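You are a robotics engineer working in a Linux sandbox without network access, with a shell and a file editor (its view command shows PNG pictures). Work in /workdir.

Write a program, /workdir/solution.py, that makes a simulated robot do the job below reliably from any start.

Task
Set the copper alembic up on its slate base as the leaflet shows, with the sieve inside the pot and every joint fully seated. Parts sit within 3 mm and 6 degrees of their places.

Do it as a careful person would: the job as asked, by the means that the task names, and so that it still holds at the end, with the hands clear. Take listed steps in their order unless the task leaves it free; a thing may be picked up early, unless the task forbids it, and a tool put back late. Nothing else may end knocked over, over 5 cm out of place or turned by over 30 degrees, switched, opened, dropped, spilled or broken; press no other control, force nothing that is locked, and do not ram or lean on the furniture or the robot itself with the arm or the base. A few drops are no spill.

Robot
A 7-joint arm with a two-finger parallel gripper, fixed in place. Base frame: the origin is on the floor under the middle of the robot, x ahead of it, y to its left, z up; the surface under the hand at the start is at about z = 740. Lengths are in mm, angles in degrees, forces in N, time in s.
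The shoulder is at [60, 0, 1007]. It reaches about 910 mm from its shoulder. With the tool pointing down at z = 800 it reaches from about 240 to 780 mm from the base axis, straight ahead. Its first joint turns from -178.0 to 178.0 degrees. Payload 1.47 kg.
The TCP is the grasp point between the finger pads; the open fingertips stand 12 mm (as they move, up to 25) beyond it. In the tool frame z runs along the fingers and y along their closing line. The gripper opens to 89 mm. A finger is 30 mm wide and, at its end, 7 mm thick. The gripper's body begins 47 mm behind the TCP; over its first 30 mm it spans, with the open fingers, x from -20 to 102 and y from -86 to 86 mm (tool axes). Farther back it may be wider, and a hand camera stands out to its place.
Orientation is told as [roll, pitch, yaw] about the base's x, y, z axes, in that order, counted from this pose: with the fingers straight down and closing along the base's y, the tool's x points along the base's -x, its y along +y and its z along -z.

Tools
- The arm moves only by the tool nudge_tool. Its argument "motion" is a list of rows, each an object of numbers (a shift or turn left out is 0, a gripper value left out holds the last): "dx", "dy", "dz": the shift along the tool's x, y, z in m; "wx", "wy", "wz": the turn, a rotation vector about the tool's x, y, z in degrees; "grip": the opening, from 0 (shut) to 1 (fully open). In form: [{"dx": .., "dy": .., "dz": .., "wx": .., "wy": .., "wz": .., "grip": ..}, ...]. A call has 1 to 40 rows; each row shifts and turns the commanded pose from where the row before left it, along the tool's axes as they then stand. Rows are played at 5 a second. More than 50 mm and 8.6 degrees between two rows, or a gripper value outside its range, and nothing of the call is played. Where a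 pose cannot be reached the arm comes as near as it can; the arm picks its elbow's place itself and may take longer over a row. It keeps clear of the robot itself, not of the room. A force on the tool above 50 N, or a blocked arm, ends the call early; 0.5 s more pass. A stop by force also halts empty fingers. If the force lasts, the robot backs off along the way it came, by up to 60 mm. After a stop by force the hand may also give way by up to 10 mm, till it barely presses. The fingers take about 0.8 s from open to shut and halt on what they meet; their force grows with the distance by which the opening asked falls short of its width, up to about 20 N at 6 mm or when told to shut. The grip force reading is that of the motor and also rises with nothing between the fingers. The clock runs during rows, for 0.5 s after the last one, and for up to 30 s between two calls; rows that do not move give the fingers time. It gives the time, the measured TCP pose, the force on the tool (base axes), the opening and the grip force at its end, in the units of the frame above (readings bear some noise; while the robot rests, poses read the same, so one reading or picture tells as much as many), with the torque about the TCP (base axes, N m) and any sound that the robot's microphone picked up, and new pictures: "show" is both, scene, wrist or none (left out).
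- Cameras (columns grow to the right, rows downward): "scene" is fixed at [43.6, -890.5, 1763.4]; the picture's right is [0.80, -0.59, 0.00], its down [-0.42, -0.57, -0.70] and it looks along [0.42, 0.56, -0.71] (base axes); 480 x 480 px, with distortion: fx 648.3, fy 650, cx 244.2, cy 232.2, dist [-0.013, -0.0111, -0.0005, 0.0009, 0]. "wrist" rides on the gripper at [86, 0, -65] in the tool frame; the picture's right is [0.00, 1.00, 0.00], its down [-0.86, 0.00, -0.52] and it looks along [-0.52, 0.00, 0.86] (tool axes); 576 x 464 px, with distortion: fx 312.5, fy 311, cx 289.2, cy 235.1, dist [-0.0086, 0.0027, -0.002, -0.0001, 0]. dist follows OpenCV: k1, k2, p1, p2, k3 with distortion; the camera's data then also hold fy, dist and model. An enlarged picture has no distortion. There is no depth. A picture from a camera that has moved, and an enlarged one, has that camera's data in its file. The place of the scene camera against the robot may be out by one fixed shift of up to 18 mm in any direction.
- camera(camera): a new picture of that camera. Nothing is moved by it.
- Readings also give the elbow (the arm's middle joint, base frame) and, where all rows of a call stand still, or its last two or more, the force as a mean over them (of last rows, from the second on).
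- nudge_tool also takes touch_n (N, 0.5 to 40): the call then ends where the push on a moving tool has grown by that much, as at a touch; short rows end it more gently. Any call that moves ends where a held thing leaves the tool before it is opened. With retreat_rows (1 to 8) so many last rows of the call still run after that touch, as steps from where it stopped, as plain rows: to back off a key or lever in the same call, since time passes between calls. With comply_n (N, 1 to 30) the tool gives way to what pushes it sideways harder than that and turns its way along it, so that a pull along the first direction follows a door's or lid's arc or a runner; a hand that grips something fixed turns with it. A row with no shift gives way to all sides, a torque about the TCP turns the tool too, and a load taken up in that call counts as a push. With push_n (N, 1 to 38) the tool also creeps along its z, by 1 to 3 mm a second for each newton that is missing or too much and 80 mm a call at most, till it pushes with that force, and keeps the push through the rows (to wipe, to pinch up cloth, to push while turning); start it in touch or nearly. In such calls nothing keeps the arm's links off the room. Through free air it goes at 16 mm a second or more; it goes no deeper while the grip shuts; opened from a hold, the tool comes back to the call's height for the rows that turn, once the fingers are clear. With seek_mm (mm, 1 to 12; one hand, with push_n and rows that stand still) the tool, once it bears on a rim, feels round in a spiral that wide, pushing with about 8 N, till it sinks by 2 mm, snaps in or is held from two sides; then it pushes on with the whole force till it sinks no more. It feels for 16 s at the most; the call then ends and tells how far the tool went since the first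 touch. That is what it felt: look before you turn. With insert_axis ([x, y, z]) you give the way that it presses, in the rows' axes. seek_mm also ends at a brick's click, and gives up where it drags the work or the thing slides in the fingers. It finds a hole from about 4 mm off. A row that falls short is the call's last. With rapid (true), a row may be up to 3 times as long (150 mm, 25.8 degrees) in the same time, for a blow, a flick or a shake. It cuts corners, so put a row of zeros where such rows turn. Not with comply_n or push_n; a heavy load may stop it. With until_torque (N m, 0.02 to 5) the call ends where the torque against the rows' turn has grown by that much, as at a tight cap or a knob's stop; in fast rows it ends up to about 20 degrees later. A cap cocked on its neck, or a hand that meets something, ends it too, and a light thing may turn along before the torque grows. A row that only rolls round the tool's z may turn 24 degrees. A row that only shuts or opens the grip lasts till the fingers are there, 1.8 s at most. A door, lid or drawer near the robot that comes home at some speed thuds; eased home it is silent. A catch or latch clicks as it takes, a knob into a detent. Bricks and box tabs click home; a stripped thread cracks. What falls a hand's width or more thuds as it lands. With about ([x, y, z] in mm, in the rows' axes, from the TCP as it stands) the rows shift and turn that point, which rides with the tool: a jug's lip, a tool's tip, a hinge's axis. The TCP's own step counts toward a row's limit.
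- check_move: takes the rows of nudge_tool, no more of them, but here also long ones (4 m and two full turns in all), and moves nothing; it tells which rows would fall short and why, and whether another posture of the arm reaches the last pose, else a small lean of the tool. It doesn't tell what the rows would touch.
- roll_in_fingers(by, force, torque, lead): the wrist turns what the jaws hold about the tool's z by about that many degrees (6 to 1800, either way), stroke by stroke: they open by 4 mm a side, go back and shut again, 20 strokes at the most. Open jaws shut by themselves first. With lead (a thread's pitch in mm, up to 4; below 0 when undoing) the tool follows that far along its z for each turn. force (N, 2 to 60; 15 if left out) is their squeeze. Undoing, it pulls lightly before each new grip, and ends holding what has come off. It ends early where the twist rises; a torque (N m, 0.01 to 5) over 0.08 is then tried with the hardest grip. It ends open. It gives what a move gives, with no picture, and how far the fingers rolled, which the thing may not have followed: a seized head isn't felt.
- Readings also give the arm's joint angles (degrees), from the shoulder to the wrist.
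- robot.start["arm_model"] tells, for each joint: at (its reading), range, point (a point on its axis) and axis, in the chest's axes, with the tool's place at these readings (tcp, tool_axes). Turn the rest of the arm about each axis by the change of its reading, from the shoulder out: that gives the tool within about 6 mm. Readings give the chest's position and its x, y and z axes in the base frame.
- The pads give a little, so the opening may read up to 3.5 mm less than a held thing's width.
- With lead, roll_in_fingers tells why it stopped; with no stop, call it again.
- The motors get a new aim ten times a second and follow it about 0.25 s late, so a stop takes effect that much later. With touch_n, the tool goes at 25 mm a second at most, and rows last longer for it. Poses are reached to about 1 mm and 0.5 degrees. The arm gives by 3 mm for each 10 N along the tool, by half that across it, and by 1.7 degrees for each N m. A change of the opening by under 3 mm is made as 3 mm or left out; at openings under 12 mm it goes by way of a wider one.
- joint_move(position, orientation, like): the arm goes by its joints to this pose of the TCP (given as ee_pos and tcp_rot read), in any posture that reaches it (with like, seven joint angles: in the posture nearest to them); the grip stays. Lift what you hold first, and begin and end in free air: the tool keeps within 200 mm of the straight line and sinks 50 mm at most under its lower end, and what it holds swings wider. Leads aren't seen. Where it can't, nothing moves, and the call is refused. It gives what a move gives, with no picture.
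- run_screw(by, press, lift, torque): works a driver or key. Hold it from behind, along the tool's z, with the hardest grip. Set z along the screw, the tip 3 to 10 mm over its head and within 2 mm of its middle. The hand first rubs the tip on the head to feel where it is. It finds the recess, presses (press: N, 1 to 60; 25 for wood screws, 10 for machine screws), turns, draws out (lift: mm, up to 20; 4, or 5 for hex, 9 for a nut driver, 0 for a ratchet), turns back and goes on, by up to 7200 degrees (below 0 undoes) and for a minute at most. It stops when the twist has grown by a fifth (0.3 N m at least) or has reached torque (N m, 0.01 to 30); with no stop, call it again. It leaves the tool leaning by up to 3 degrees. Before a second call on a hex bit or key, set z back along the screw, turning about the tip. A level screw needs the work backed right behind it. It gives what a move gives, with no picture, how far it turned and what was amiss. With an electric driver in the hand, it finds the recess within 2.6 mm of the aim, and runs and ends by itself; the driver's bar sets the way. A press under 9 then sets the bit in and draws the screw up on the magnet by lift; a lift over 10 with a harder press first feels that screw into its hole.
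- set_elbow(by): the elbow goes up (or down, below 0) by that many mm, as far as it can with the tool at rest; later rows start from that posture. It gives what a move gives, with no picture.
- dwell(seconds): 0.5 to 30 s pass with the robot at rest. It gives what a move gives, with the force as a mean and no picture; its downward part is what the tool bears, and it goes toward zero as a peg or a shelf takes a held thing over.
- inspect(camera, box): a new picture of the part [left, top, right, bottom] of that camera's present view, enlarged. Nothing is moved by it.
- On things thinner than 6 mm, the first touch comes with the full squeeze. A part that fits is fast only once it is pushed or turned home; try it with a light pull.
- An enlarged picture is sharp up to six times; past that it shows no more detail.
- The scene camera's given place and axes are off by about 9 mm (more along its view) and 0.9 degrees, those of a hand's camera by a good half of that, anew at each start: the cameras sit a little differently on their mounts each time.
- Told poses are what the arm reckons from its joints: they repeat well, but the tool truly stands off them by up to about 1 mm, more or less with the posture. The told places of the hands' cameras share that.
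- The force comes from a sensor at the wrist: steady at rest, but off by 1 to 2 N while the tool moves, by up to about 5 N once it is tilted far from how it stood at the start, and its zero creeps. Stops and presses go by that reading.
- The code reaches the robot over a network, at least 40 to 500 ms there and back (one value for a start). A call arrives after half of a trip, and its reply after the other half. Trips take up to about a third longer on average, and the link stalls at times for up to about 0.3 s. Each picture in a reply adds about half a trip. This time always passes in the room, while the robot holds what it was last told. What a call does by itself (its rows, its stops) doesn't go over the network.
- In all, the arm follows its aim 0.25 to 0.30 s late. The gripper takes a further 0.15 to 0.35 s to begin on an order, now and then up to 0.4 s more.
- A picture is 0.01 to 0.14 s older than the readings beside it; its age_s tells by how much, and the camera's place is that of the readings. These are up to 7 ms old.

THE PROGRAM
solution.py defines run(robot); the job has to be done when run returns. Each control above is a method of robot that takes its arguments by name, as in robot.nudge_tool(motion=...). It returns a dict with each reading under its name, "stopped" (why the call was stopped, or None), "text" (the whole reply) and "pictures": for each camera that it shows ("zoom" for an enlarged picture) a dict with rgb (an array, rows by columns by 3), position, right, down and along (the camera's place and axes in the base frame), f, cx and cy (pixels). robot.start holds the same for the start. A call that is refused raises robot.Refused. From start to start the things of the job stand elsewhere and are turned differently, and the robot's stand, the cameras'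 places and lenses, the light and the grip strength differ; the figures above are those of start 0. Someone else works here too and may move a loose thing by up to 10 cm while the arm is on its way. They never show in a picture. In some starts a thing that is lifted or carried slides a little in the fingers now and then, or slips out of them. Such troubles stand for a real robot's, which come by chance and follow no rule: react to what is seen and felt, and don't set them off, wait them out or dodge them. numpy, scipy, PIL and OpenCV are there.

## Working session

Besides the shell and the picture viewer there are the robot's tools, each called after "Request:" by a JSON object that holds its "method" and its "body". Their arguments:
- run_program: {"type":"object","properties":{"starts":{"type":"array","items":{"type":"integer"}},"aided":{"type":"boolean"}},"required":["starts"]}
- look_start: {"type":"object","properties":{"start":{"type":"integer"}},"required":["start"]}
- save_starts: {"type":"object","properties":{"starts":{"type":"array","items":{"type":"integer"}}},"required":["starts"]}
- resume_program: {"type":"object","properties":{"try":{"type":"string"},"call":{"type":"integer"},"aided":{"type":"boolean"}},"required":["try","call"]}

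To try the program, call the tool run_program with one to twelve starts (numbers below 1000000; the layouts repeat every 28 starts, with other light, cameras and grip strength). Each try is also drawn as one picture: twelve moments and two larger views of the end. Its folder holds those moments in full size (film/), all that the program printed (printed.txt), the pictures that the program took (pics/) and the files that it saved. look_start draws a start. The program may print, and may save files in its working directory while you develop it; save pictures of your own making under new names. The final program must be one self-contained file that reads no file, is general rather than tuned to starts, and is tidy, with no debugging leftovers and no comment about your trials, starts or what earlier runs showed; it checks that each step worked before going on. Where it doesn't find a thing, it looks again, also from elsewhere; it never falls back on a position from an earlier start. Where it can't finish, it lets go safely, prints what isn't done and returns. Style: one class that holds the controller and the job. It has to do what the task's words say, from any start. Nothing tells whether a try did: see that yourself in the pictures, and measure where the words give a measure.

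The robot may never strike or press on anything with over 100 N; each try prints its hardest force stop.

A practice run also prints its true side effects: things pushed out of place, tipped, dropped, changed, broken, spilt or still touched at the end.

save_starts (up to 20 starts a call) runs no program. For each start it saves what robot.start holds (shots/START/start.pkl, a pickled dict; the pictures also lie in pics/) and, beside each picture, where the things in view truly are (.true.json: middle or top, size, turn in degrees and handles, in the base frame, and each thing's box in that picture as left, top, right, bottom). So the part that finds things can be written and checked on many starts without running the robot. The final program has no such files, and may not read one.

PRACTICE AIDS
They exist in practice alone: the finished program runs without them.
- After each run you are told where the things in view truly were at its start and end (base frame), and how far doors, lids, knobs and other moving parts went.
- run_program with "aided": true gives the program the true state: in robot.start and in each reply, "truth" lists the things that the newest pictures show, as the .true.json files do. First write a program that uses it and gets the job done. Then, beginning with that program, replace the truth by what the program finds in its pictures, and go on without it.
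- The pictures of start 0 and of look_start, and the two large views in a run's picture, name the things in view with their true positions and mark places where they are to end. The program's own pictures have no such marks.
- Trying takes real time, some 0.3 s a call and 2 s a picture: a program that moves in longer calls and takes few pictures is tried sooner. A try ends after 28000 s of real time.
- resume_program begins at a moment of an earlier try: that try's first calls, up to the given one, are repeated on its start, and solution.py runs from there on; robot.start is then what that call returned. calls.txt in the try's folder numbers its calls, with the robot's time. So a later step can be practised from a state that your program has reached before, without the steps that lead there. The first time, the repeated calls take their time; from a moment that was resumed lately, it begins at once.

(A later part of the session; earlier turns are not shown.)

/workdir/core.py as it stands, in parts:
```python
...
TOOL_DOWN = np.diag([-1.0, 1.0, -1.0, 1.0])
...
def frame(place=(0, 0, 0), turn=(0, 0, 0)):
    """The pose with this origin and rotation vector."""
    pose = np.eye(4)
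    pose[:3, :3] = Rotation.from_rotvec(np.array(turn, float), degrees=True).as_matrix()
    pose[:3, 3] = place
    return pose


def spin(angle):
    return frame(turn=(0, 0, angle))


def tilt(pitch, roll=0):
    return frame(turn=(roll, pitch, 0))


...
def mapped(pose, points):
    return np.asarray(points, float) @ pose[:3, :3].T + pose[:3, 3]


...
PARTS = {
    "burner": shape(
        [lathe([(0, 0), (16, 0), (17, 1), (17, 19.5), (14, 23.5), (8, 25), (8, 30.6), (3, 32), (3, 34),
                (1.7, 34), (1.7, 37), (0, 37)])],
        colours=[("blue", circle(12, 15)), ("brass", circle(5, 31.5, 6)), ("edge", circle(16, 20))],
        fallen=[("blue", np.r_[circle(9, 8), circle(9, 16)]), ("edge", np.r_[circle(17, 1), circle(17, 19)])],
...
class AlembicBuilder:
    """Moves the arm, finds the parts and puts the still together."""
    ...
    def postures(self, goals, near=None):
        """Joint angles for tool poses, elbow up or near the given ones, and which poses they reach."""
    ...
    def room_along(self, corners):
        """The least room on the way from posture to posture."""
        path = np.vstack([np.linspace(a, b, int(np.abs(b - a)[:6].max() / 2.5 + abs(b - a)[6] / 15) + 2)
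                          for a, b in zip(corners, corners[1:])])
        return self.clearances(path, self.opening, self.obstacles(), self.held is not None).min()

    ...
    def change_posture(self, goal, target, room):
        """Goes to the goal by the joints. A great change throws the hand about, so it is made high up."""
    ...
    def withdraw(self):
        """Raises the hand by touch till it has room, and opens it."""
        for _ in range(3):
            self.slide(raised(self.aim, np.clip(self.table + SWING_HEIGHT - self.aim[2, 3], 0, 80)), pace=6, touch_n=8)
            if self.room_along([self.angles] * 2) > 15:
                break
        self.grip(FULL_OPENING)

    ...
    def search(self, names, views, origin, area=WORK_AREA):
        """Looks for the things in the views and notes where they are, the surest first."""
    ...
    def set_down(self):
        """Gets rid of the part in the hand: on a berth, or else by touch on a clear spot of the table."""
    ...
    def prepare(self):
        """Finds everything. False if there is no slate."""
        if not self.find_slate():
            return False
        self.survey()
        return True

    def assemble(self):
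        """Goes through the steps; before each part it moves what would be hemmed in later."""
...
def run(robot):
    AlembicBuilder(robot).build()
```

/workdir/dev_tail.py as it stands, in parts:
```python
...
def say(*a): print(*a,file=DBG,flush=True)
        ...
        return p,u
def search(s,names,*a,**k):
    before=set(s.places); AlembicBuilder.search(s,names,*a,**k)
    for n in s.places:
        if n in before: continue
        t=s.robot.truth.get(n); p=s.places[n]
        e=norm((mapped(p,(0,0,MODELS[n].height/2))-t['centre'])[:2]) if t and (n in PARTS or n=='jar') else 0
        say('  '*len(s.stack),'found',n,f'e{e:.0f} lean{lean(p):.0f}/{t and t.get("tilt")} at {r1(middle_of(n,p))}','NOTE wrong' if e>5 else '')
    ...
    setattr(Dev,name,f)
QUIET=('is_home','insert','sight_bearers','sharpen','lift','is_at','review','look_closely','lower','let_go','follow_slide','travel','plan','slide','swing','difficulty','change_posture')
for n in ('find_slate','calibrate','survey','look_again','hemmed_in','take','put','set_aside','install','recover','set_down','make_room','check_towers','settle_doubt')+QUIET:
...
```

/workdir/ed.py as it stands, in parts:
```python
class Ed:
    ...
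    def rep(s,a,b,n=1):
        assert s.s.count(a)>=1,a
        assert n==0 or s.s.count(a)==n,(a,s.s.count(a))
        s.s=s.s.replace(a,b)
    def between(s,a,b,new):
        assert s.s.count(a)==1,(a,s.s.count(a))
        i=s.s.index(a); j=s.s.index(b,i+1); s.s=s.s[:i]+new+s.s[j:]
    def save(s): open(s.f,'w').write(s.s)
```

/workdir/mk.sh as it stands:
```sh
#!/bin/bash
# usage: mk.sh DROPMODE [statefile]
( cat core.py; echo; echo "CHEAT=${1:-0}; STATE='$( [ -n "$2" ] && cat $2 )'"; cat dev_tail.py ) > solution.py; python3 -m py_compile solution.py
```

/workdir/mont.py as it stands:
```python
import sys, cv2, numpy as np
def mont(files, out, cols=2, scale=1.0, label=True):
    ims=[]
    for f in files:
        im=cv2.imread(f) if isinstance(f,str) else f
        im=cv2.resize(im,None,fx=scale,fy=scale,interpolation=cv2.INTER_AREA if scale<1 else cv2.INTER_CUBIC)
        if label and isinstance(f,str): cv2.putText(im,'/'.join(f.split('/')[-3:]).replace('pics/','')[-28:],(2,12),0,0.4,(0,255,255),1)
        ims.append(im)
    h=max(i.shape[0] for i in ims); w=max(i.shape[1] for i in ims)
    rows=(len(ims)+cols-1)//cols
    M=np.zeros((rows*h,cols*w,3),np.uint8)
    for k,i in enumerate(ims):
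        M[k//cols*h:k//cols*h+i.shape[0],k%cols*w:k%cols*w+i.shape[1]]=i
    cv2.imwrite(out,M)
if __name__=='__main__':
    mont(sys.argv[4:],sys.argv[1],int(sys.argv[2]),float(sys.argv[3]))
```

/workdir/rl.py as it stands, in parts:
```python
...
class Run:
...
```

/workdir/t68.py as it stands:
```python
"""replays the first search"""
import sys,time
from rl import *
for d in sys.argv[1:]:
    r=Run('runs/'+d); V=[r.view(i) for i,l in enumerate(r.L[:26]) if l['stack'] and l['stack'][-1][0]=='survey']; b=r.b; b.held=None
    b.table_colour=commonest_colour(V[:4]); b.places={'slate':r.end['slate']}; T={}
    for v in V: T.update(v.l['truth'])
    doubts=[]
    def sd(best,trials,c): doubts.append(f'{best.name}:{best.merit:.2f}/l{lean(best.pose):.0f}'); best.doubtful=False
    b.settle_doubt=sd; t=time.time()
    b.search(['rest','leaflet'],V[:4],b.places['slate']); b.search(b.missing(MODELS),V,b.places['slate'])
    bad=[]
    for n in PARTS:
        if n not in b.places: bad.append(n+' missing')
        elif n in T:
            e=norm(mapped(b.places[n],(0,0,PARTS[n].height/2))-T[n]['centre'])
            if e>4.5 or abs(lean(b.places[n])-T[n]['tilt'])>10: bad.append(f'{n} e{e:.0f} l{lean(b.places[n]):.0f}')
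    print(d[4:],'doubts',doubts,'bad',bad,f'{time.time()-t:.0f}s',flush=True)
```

```bash
cd /workdir && cat > e13.py <<'EOF'
from ed import Ed
e=Ed()
e.rep("arrived = self.change_posture(goal, target, min(room, 10)) or usable","arrived = self.change_posture(goal, target, min(room / 2, 15)) or usable")
e.rep("self.room_along([self.angles, target]) > room / 2:","self.room_along([self.angles, target]) > room:")
e.rep("self.room_along([top, target]) < room / 2:","self.room_along([top, target]) < room / 2:")
e.between("    def build(self):","def run(robot):",'''    def give_up(self):
        """Sets down whatever is in the hand and takes the hand clear, as far as the robot still obeys."""
        self.aim = self.tool
        with contextlib.suppress(self.robot.Refused):
            if self.held:
                self.set_down()
            self.withdraw()

    def build(self):
        try:
            if self.prepare():
                self.assemble()
        except (self.robot.Refused, ArithmeticError, LookupError, ValueError, cv2.error) as error:
            print(f"The job was cut short: {error!r}")
            self.give_up()
        missing = [name for name in PARTS if name not in self.done]
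        print("Not set up: " + ", ".join(missing) if missing else "The alembic is set up.")


''')
e.rep("import collections\n","import collections\nimport contextlib\n")
e.save()
EOF
cat ed.py; python3 e13.py && tail -32 core.py && OMP_NUM_THREADS=1 python3 t68.py 031_start197 031_start198
```

```text
class Ed:
    def __init__(s,f='core.py'): s.f=f; s.s=open(f).read()
    def rep(s,a,b,n=1):
        assert s.s.count(a)>=1,a
        assert n==0 or s.s.count(a)==n,(a,s.s.count(a))
        s.s=s.s.replace(a,b)
    def between(s,a,b,new):
        assert s.s.count(a)==1,(a,s.s.count(a))
        i=s.s.index(a); j=s.s.index(b,i+1); s.s=s.s[:i]+new+s.s[j:]
    def save(s): open(s.f,'w').write(s.s)
                    moves[name] += self.set_aside(name, room)
            name = min((name for name in self.due() if tries[name] < TRIES), default=None,
                       key=lambda name: self.difficulty(name, self.places.get(name)))
            if name:
                self.unrest = 8.0 * max(tries[name] - 1, 0)
                self.gape = NARROW_GAPE if tries[name] % 3 == 2 else GAPE
                tries[name] += 1
                self.install(name, elsewhere=tries[name] == TRIES // 2)
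            if not self.due():
                self.check_towers()

    def give_up(self):
        """Sets down whatever is in the hand and takes the hand clear, as far as the robot still obeys."""
        self.aim = self.tool
        with contextlib.suppress(self.robot.Refused):
            if self.held:
                self.set_down()
            self.withdraw()

    def build(self):
        try:
            if self.prepare():
                self.assemble()
        except (self.robot.Refused, ArithmeticError, LookupError, ValueError, cv2.error) as error:
            print(f"The job was cut short: {error!r}")
            self.give_up()
        missing = [name for name in PARTS if name not in self.done]
        print("Not set up: " + ", ".join(missing) if missing else "The alembic is set up.")


def run(robot):
    AlembicBuilder(robot).build()
start197 doubts [] bad [] 37s
start198 doubts [] bad [] 42s
```

```bash
cd /workdir && python3 - <<'EOF'
s=open('dev_tail.py').read()
s=s.replace("def search(s,names,*a,**k):","def give_up(s):\n    say('NOTE CRASH',traceback.format_exc()); AlembicBuilder.give_up(s)\nDev.give_up=give_up\ndef search(s,names,*a,**k):",1)
s=s.replace("'change_posture')","'change_posture','follow')")
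open('dev_tail.py','w').write(s)
EOF
./mk.sh 6 && cp core.py tmp/core_v12.py
```

```text
(no output)
```

Request:
{"method": "run_program", "body": {"starts": [196,224,234,215], "aided": true}}

```text
start 196: the program ran to its end; ended at 1304 s after 657 calls; force stops 0; side effects: none; picture: runs/032_start196/film.png
truly, at the start (base frame, mm): spirit burner middle [546.0, 139.0, 758.0], turned 98.0 degrees; glass receiver middle [436.0, -247.0, 760.0], turned -80.0 degrees; black stove middle [470.0, -88.0, 766.0], turned 48.0 degrees; brass stand middle [709.0, 189.0, 773.0], turned -179.0 degrees; copper pot middle [476.0, 32.0, 774.0], turned 13.0 degrees; plant sieve middle [474.0, -182.0, 756.0], turned -2.0 degrees; copper column middle [610.0, 46.0, 763.0], turned -31.0 degrees; onion dome middle [711.0, 38.0, 769.0], turned 137.0 degrees; cooling bucket middle [479.0, -516.0, 776.0], turned -83.0 degrees; cooling coil middle [475.0, -460.0, 763.0], turned 43.0 degrees; swan neck middle [665.0, -440.0, 803.0], turned -90.0 degrees; dial thermometer middle [710.0, -502.0, 757.0], turned -35.0 degrees; blue capped bottle middle [470.0, 274.0, 777.0], turned -90.0 degrees; pink capped bottle middle [534.0, 274.0, 777.0], turned -90.0 degrees; orange capped bottle middle [470.0, 337.0, 777.0], turned -90.0 degrees; black capped bottle middle [534.0, 337.0, 777.0], turned -90.0 degrees
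truly, at the end (base frame, mm): spirit burner middle [611.0, -125.0, 772.0], turned 67.0 degrees; glass receiver middle [611.0, -255.0, 774.0], turned -65.0 degrees; black stove middle [610.0, -125.0, 780.0], turned 49.0 degrees; brass stand middle [611.0, -255.0, 787.0], turned 136.0 degrees; copper pot middle [610.0, -125.0, 833.0], turned -2.0 degrees; copper column middle [610.0, -126.0, 880.0], turned -48.0 degrees; onion dome middle [611.0, -126.0, 922.0], turned 121.0 degrees; cooling bucket middle [611.0, -255.0, 849.0], turned -53.0 degrees; cooling coil middle [610.0, -255.0, 853.0], turned -30.0 degrees; swan neck middle [610.0, -190.0, 941.0], turned -90.0 degrees; dial thermometer middle [610.0, -126.0, 982.0], turned -4.0 degrees; slate alembic base middle [610.0, -190.0, 751.0], turned -90.0 degrees; alembic leaflet middle [884.0, -175.0, 873.0], turned -94.0 degrees
The alembic is set up.

start 224: the program ran to its end; ended at 1636 s after 804 calls; force stops 0; side effects: none; picture: runs/032_start224/film.png
truly, at the start (base frame, mm): spirit burner middle [546.0, 139.0, 758.0], turned 98.0 degrees; glass receiver middle [436.0, -247.0, 760.0], turned -80.0 degrees; black stove middle [470.0, -88.0, 766.0], turned 48.0 degrees; brass stand middle [709.0, 189.0, 773.0], turned -179.0 degrees; copper pot middle [476.0, 32.0, 774.0], turned 13.0 degrees; plant sieve middle [474.0, -182.0, 756.0], turned -2.0 degrees; copper column middle [610.0, 46.0, 763.0], turned -31.0 degrees; onion dome middle [711.0, 38.0, 769.0], turned 137.0 degrees; cooling bucket middle [479.0, -516.0, 776.0], turned -83.0 degrees; cooling coil middle [475.0, -460.0, 763.0], turned 43.0 degrees; swan neck middle [665.0, -440.0, 803.0], turned -90.0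 degrees; dial thermometer middle [710.0, -502.0, 757.0], turned -35.0 degrees; slate alembic base middle [610.0, -190.0, 751.0], turned -90.0 degrees
truly, at the end (base frame, mm): spirit burner middle [610.0, -125.0, 772.0], turned 68.0 degrees; glass receiver middle [610.0, -255.0, 774.0], turned -65.0 degrees; black stove middle [609.0, -125.0, 780.0], turned 47.0 degrees; brass stand middle [610.0, -255.0, 787.0], turned 136.0 degrees; copper pot middle [610.0, -125.0, 833.0], turned -2.0 degrees; copper column middle [610.0, -125.0, 880.0], turned -46.0 degrees; onion dome middle [610.0, -125.0, 922.0], turned 122.0 degrees; cooling bucket middle [611.0, -254.0, 849.0], turned -52.0 degrees; cooling coil middle [611.0, -254.0, 853.0], turned -18.0 degrees; swan neck middle [611.0, -189.0, 941.0], turned -90.0 degrees; dial thermometer middle [610.0, -125.0, 982.0], turned -4.0 degrees; slate alembic base middle [610.0, -190.0, 751.0], turned -90.0 degrees; alembic leaflet middle [884.0, -175.0, 873.0], turned -94.0 degrees
The alembic is set up.

start 234: the program ran to its end; ended at 2020 s after 842 calls; force stops 0; side effects: none; picture: runs/032_start234/film.png
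truly, at the start (base frame, mm): spirit burner middle [292.0, 619.0, 758.0], turned -36.0 degrees; glass receiver middle [574.0, 129.0, 760.0], turned 143.0 degrees; black stove middle [401.0, 291.0, 766.0], turned 110.0 degrees; brass stand middle [221.0, 666.0, 773.0], turned -141.0 degrees; copper pot middle [312.0, 765.0, 774.0], turned -60.0 degrees; plant sieve middle [579.0, 39.0, 756.0], turned -2.0 degrees; copper column middle [278.0, 527.0, 763.0], turned 92.0 degrees; onion dome middle [417.0, 575.0, 769.0], turned 170.0 degrees; cooling bucket middle [510.0, 164.0, 776.0], turned 114.0 degrees; cooling coil middle [619.0, 54.0, 763.0], turned -25.0 degrees; swan neck middle [711.0, 230.0, 803.0], turned -45.0 degrees; dial thermometer middle [576.0, 433.0, 757.0], turned -153.0 degrees; slate alembic base middle [495.0, 368.0, 751.0], turned -45.0 degrees; blue capped bottle middle [68.0, 597.0, 777.0], turned -45.0 degrees; pink capped bottle middle [113.0, 642.0, 777.0], turned -45.0 degrees; orange capped bottle middle [23.0, 641.0, 777.0], turned -45.0 degrees
truly, at the end (base frame, mm): spirit burner middle [449.0, 414.0, 772.0], turned -51.0 degrees; glass receiver middle [541.0, 322.0, 774.0], turned -178.0 degrees; black stove middle [449.0, 414.0, 780.0], turned 128.0 degrees; brass stand middle [540.0, 322.0, 787.0], turned 174.0 degrees; copper pot middle [449.0, 415.0, 833.0], turned -123.0 degrees; copper column middle [449.0, 416.0, 880.0], turned 61.0 degrees; onion dome middle [449.0, 415.0, 922.0], turned 155.0 degrees; cooling bucket middle [541.0, 322.0, 849.0], turned 129.0 degrees; cooling coil middle [541.0, 322.0, 853.0], turned 115.0 degrees; swan neck middle [495.0, 369.0, 941.0], turned -45.0 degrees; dial thermometer middle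 [450.0, 415.0, 982.0], turned -139.0 degrees; slate alembic base middle [495.0, 368.0, 751.0], turned -45.0 degrees; alembic leaflet middle [687.0, 612.0, 873.0], turned -39.0 degrees
The alembic is set up.

start 215: the program ran to its end; ended at 2408 s after 935 calls; force stops 0; side effects: none; picture: runs/032_start215/film.png
truly, at the start (base frame, mm): spirit burner middle [240.0, 646.0, 758.0], turned -2.0 degrees; glass receiver middle [572.0, 113.0, 760.0], turned 77.0 degrees; black stove middle [180.0, 421.0, 766.0], turned 7.0 degrees; brass stand middle [169.0, 716.0, 773.0], turned -176.0 degrees; copper pot middle [103.0, 521.0, 774.0], turned 128.0 degrees; plant sieve middle [485.0, 231.0, 756.0], turned -65.0 degrees; copper column middle [70.0, 622.0, 763.0], turned 34.0 degrees; onion dome middle [368.0, 587.0, 769.0], turned -25.0 degrees; cooling bucket middle [456.0, 154.0, 776.0], turned 27.0 degrees; cooling coil middle [335.0, 269.0, 763.0], turned 150.0 degrees; swan neck middle [605.0, 265.0, 803.0], turned -45.0 degrees; dial thermometer middle [533.0, 389.0, 757.0], turned -173.0 degrees; blue capped bottle middle [-38.0, 632.0, 777.0], turned -45.0 degrees; pink capped bottle middle [7.0, 677.0, 777.0], turned -45.0 degrees; orange capped bottle middle [-83.0, 677.0, 777.0], turned -45.0 degrees; black capped bottle middle [-38.0, 722.0, 777.0], turned -45.0 degrees
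truly, at the end (base frame, mm): spirit burner middle [343.0, 449.0, 772.0], turned -24.0 degrees; glass receiver middle [435.0, 357.0, 774.0], turned 117.0 degrees; black stove middle [343.0, 450.0, 780.0], turned -9.0 degrees; brass stand middle [435.0, 358.0, 787.0], turned 147.0 degrees; copper pot middle [343.0, 450.0, 833.0], turned 99.0 degrees; copper column middle [343.0, 450.0, 880.0], turned 19.0 degrees; onion dome middle [343.0, 449.0, 922.0], turned -25.0 degrees; cooling bucket middle [435.0, 358.0, 849.0], turned 40.0 degrees; cooling coil middle [435.0, 359.0, 853.0], turned -143.0 degrees; swan neck middle [389.0, 404.0, 941.0], turned -45.0 degrees; dial thermometer middle [343.0, 449.0, 982.0], turned -158.0 degrees; slate alembic base middle [389.0, 403.0, 751.0], turned -45.0 degrees; alembic leaflet middle [627.0, 583.0, 873.0], turned -44.0 degrees
The alembic is set up.
```

```bash
cd /workdir; grep -hE "NOTE|STOP|SOUND|change_posture|follow  |< travel|< swing|DROP|short" runs/032_*/dbg.txt | cut -c1-230 | head -70; for d in runs/032_*; do echo $d; grep -c joint_move $d/dbg.txt; tail -1 $d/dbg.txt; done
```

```text
   STOP 387 nudge_tool stopped in row 9: the held thing left the tool; the commanded pose is now the measured one F [-0.2, -0.2, -0.2] w 37.2
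DROP neck side -1 roll 55 view 133
  < travel  False w88.8
   STOP 210 nudge_tool stopped in row 4: the held thing left the tool; the commanded pose is now the measured one F [0.0, -0.4, -0.4] w 35.9
          < follow  False w0.0
        < travel  False w0.0
   STOP 266 nudge_tool stopped in row 10: the held thing left the tool; the commanded pose is now the measured one F [0.0, -0.3, 0.0] w 0.0
   short 337 time: 823.0 / ee_pos: [238.1, 489.7, 799.6] / tcp_rot: [21.0, -43.5, -149.6] / force: [0.1, -0.7, 0.4] / torque: [0.08, -0.02, -0.04] / grip_width: 69.4 / grasp_force: 0.2 / joint angles: [66.2, 78.8, 3.7, 22.4, 3.6, 
   short 341 time: 829.3 / ee_pos: [237.8, 487.3, 838.9] / tcp_rot: [21.1, -43.6, -149.6] / force: [-0.1, -0.6, 0.3] / torque: [0.07, -0.04, -0.02] / grip_width: 88.5 / grasp_force: 0.0 / joint angles: [65.0, 75.2, 8.9, 22.9, -0.3
   STOP 396 nudge_tool stopped in row 9: the held thing left the tool; the commanded pose is now the measured one F [-0.4, 0.1, -0.8] w 41.0
   NOTE moved stand call 398 [195.0, 431.0, 767.0] -> [209.0, 417.0, 768.0] tilt 90
   STOP 398 nudge_tool stopped in row 3: the held thing left the tool; the commanded pose is now the measured one F [-0.3, 0.1, -0.9] w 0.0
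   NOTE moved stand call 399 [209.0, 417.0, 768.0] -> [219.0, 407.0, 768.0] tilt 90
   NOTE refused joint_move 603 it found no way there; nothing moved now [-4.5, -34.2, 45.8, 123.7, 12.7, 63.2, 154.4] like [160.6, 44.8, -127.0, 122.7, 27.3, 67.7, 143.0]
          < swing  False w31.6
        < change_posture  False w31.6
   NOTE refused joint_move 610 it found no way there; nothing moved now [-2.7, -37.7, 45.3, 125.3, 15.0, 64.7, 154.3] like [156.9, 54.3, -126.9, 123.4, 35.4, 73.7, 138.2]
        < swing  False w31.6
      < change_posture  False w31.6
DROP neck side 1 roll 55 view 181
          < travel  False w88.9
          < travel  False w88.9
DROP neck side 1 roll 55 view 120
   NOTE moved neck call 648 [601.0, -437.0, 780.0] -> [599.0, -436.0, 783.0] tilt 105
   NOTE moved stove call 158 [401.0, 291.0, 766.0] -> [451.0, 245.0, 766.0] tilt 0
   STOP 329 nudge_tool stopped in row 6: the held thing left the tool; the commanded pose is now the measured one F [-0.2, 0.6, -1.0] w 6.4
          < follow  False w0.0
        < travel  False w0.0
DROP neck side -1 roll 55 view 161
   STOP 707 nudge_tool stopped in row 10: the held thing left the tool; the commanded pose is now the measured one F [0.0, 0.7, -1.5] w 0.0
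   NOTE moved neck call 767 [282.0, 529.0, 749.0] -> [279.0, 526.0, 749.0] tilt 97
runs/032_start196
28
end calls 657 t 1303.9 cpu 175.27991895600002
runs/032_start215
57
end calls 933 t 2406.9 cpu 472.035026605
runs/032_start224
40
end calls 804 t 1635.3 cpu 251.529132492
runs/032_start234
50
end calls 842 t 2018.9 cpu 341.29286674900004
```

```bash
cd /workdir && grep -n "call 59[0-9]\|refused" runs/032_start215/dbg.txt | head; awk '/NOTE refused joint_move 603/{f=NR} {a[NR]=$0} END{for(i=f-22;i<f+26;i++) print substr(a[i],1,200)}' runs/032_start215/dbg.txt
```

```text
316:> hemmed_in  call 594 t 1504
318:> install coil call 594 t 1504
320:  > take coil call 597 t 1517
321:   NOTE refused joint_move 603 it found no way there; nothing moved now [-4.5, -34.2, 45.8, 123.7, 12.7, 63.2, 154.4] like [160.6, 44.8, -127.0, 122.7, 27.3, 67.7, 143.0]
325:   NOTE refused joint_move 610 it found no way there; nothing moved now [-2.7, -37.7, 45.3, 125.3, 15.0, 64.7, 154.3] like [156.9, 54.3, -126.9, 123.4, 35.4, 73.7, 138.2]
  > take sieve call 559 t 1429
   joint_move 563 like [21.4, 5.2, 0.9, 143.0, 12.6, 21.2, -34.1] got [21.8, 5.4, 0.5, 142.8, 12.7, 21.4, -34.3] from [43.2, 5.8, -20.5, 142.6, 18.3, 21.6, -38.9] z 816
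       fit sieve [142] u0.69 d [-0.6, -0.2, 0.0] [0.0, 0.0, 0.0] err [0.1, -0.4, 0.0] tilt 0.0/0
       fit sieve [143] u0.72 d [0.0, -0.1, 0.0] [-0.4, 0.3, -0.0] err [0.1, -0.5, 0.0] tilt 0.5/0
       fit sieve [144] u0.65 d [0.1, -0.2, -0.4] [-0.5, 0.5, -0.0] err [0.2, -0.6, -0.4] tilt 0.7/0
      grip bias [-0.4, 0.7, 0.0] [-0.1, -0.6, -0.0] w13.7 True
  < take sieve True w13.7
  > put sieve call 574 t 1464
      slid [-0.2, 0.0, 0.8] [0.0, 0.0, -0.0] view 146 true [-0.3, -0.5, 0.1] err [0.3, -0.1, -0.7] tilt 0.1/0
   joint_move 579 like [57.4, -8.5, -0.4, 139.6, 5.9, 37.8, -22.4] got [56.1, -8.4, 0.9, 139.6, 6.3, 37.7, -22.6] from [39.3, -8.7, 17.5, 139.4, 10.4, 38.0, -25.7] z 911
         fit pot [147] u0.41 d [-0.0, -0.7, 0.0] [0.0, 0.0, 0.0] err [-0.2, -0.4, 0.3] tilt 0.0/0
        slid [-1.0, -0.0, 4.9] [-0.0, 0.0, 0.0] view 148 true [-0.3, 0.5, 4.9] err [-0.9, -0.7, -1.0] tilt 0.1/1
          touch: False off goal [-0.1, 0.9, 5.4] F [-0.3, -0.1, 0.1] call 588
        gap -0.6 drift [-0.1, 0.9] call 588
         fit sieve [149] u0.65 d [0.5, 0.7, 0.0] [0.0, 0.0, -0.0] err [0.7, -0.1, 0.0] tilt 0.0/0
  < put sieve True w88.9
< install sieve None w88.9
> hemmed_in  call 594 t 1504
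< hemmed_in  [] w88.9
> install coil call 594 t 1504
  < plan coil w18 lean22 set102 r31 c58 q[125.0, 29.0, -64.0, 147.0, 39.0, 11.0, 147.0] w88.9
  > take coil call 597 t 1517
   NOTE refused joint_move 603 it found no way there; nothing moved now [-4.5, -34.2, 45.8, 123.7, 12.7, 63.2, 154.4] like [160.6, 44.8, -127.0, 122.7, 27.3, 67.7, 143.0]
          < swing  False w31.6
        < change_posture  False w31.6
       fit coil [151] u0.52 d [0.1, 0.1, 0.0] [-0.0, -0.0, 0.1] err [0.2, 1.1, 0.3] tilt 89.4/90
   NOTE refused joint_move 610 it found no way there; nothing moved now [-2.7, -37.7, 45.3, 125.3, 15.0, 64.7, 154.3] like [156.9, 54.3, -126.9, 123.4, 35.4, 73.7, 138.2]
        < swing  False w31.6
      < change_posture  False w31.6
       fit coil [152] u0.53 d [0.7, 1.0, -0.9] [-0.6, 0.6, -0.3] err [0.9, 2.1, -0.6] tilt 90.3/90
       fit coil [153] u0.48 d [0.6, 1.2, -0.4] [-0.5, 0.6, -0.2] err [0.7, 2.3, -0.1] tilt 90.2/90
      grip bias [-0.9, 0.4, -0.5] [0.0, 0.7, 0.2] w17.2 True
  < take coil True w17.2
  > put coil call 619 t 1597
      slid [0.0, 0.0, -0.0] [0.0, 0.0, -0.0] view 155 true [-0.0, 0.7, -0.1] err [0.8, 0.8, 0.4] tilt 89.3/89
      < look_closely bucket False w17.2
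   joint_move 623 like [5.6, 25.3, 6.6, 118.5, 88.2, 102.9, 37.3] got [4.8, 25.5, 7.4, 118.5, 88.0, 102.5, 37.1] from [-15.9, 28.4, 30.8, 118.8, 81.7, 93.4, 38.2] z 1012
        slid [0.0, 0.0, -0.0] [0.0, 0.0, -0.0] view 156 true [-0.2, -0.1, -0.3] err [-0.4, -0.2, 1.0] tilt 0.1/0
          touch: False off goal [-1.3, 3.2, 7.2] F [0.2, -1.5, 1.6] call 628
          touch: False off goal [0.0, 0.1, 7.2] F [0.2, -1.3, 1.5] call 629
          touch: False off goal [-0.1, 0.2, 7.2] F [0.0, -0.6, 1.7] call 630
        gap 1.2 drift [-1.4, 3.5] call 630
         fit coil [157] u0.42 d [-0.4, 0.6, 0.0] [0.0, 0.0, 0.0] err [0.1, -0.7, 0.0] tilt 0.0/0
  < put coil True w88.9
< install coil None w88.9
> hemmed_in  call 636 t 1646
< hemmed_in  [] w88.9
> install column call 636 t 1646
```

```bash
cd /workdir && for s in 215 234; do echo == $s; grep -E "^> |^< |DROP|^  > (take|put|recover|set_aside)|^  < (take|put)" runs/032_start$s/dbg.txt | grep -v hemmed | awk '{printf "%s %s %s %s| ", $1,$2,$3,($1=="<"?$4:"")}' | fold -w 4000 | sed 's/> take [a-z]* | < take/take/g; s/> put [a-z]* | < put/put/g' ; echo; done
```

```text
== 215
> find_slate call | < find_slate True w88.9| > survey call | < survey None w88.9| > install receiver | take receiver True| put receiver True| < install receiver None| > install burner | take burner True| put burner True| < install burner None| > install stove | take stove True| put stove True| < install stove None| > install stand | take stand True| put stand False| > recover stand | < install stand None| > set_aside stand | take stand False| > recover stand | < set_aside stand True| > install stand | > set_aside stand | < install stand None| > install stand | take stand False| > recover stand | < install stand None| > install stand | take stand True| put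 stand True| < install stand None| > install bucket | take bucket True| put bucket True| < install bucket None| > install pot | take pot True| put pot True| < install pot None| > install sieve | take sieve True| put sieve True| < install sieve None| > install coil | take coil True| put coil True| < install coil None| > install column | take column True| put column True| < install column None| > install dome | take dome True| put dome True| < install dome None| > install neck | > take neck | DROP neck side | < take neck False| > recover neck | < install neck None| > install neck | > set_aside neck | < install neck None| > install neck | take neck True| put neck True| < install neck None| > install thermometer | take thermometer True| put thermometer True| < install thermometer None| > check_towers call | < check_towers None w88.5| 
== 234
> find_slate call | < find_slate True w88.8| > survey call | < survey None w88.8| > install burner | take burner True| put burner True| < install burner None| > install receiver | take receiver True| put receiver True| < install receiver None| > install stove | take stove False| > recover stove | < install stove None| > install stand | take stand True| put stand True| < install stand None| > install stove | take stove True| put stove True| < install stove None| > install bucket | take bucket True| put bucket True| < install bucket None| > install pot | take pot True| put pot False| > recover pot | < install pot None| > set_aside pot | take pot False| > recover pot | < set_aside pot True| > install pot | take pot True| put pot True| < install pot None| > install coil | take coil True| put coil True| < install coil None| > install sieve | take sieve True| put sieve True| < install sieve None| > install column | take column True| put column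 True| < install column None| > install dome | take dome True| put dome True| < install dome None| > install neck | > take neck | DROP neck side | < take neck False| > recover neck | < install neck None| > install neck | take neck False| > recover neck | < install neck None| > install neck | take neck True| put neck True| < install neck None| > install thermometer | take thermometer True| put thermometer True| < install thermometer None| > check_towers call | < check_towers None w88.4| 
```

```bash
cd /workdir && cat > t80.py <<'EOF'
from rl import *
import time
r=Run('runs/032_start215'); b=r.b
print(np.round(b.pivots,1)); print(np.round(b.axles,2)); print(b.limits.tolist())
rng=np.random.default_rng(1); G=[]
for _ in range(4000):
    az=rng.uniform(-60,80); d=rng.uniform(330,800); p=mapped(spin(az),(d,0,rng.uniform(760,1080)))
    G.append(frame(p)@spin(rng.uniform(0,360))@tilt(rng.uniform(-62,62),rng.normal(0,8))@TOOL_DOWN)
t=time.time(); A,ok=b.postures(G); print(time.time()-t,ok.mean(),(np.abs(A[ok,2])>90).mean(),(np.abs(A[ok,2])>60).mean())
print(np.round(A[ok&(np.abs(A[:,2])>90)][:12]))
EOF
OMP_NUM_THREADS=1 python3 t80.py
```

```text
[[ 6.0100e+01  1.0000e-01  1.0069e+03]
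 [ 6.0100e+01  1.0000e-01  1.0069e+03]
 [ 6.4300e+01 -2.4700e+01  1.2988e+03]
 [ 5.4600e+01  2.6700e+01  1.3033e+03]
 [-1.0600e+01  3.7080e+02  1.3290e+03]
 [-1.0600e+01  3.7080e+02  1.3290e+03]
 [-2.4700e+01  4.4550e+02  1.2320e+03]]
[[ 0.    0.    1.  ]
 [-0.99 -0.17  0.  ]
 [ 0.01 -0.08  1.  ]
 [-0.98 -0.19 -0.  ]
 [-0.18  0.97 -0.15]
 [-0.98 -0.19 -0.  ]
 [ 0.    0.   -1.  ]]
[[-163.0, 163.0], [-104.0, 106.0], [-163.0, 163.0], [28.0, 165.0], [-163.0, 163.0], [-83.0, 166.0], [-163.0, 163.0]]
0.5700562000274658 0.7935 0.00315059861373661 0.014807813484562067
[[-157.   34.   93.  152.  -52.   46. -140.]
 [-154.   40.  116.  109.  -18.  105. -141.]
 [  61.   33. -109.  114.   27.   89.  149.]
 [ 107.   44. -113.  115.   14.  111.  140.]
 [ -10.   27.  101.  119.  -11.   91. -149.]
 [  45.   47.  -97.  145.   36.   59.  135.]
 [-132.   44.  119.  117.  -41.   80. -147.]
 [ 133.   41.  -95.  152.   51.   44.  140.]
 [ -50.   23.  100.  115.   -2.   90. -151.]
 [-127.   27.   90.  115.  -12.   66. -163.]]
```

```bash
cd /workdir && cat > e14.py <<'EOF'
from ed import Ed
e=Ed()
e.rep("""        for step in range(32):
            angles = np.clip(angles, low, high)
""","""        for step in range(32):
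            angles = np.clip(angles, low, high)
            if near is None and step == 22:  # the same posture, with the shoulder not turned half round
                turned = np.abs(angles[:, 2]) > 90
                angles[turned, :3] = (angles[turned, :3] * (1, -1, 1) + (360, 180, 360)) % 360 - 180
""")
e.save()
EOF
python3 e14.py && OMP_NUM_THREADS=1 python3 t80.py | tail -8 && ./mk.sh 0 && cp core.py tmp/core_v13.py
```

```text
 [ 0.01 -0.08  1.  ]
 [-0.98 -0.19 -0.  ]
 [-0.18  0.97 -0.15]
 [-0.98 -0.19 -0.  ]
 [ 0.    0.   -1.  ]]
[[-163.0, 163.0], [-104.0, 106.0], [-163.0, 163.0], [28.0, 165.0], [-163.0, 163.0], [-83.0, 166.0], [-163.0, 163.0]]
0.6030292510986328 0.7935 0.0 0.014807813484562067
[]
```

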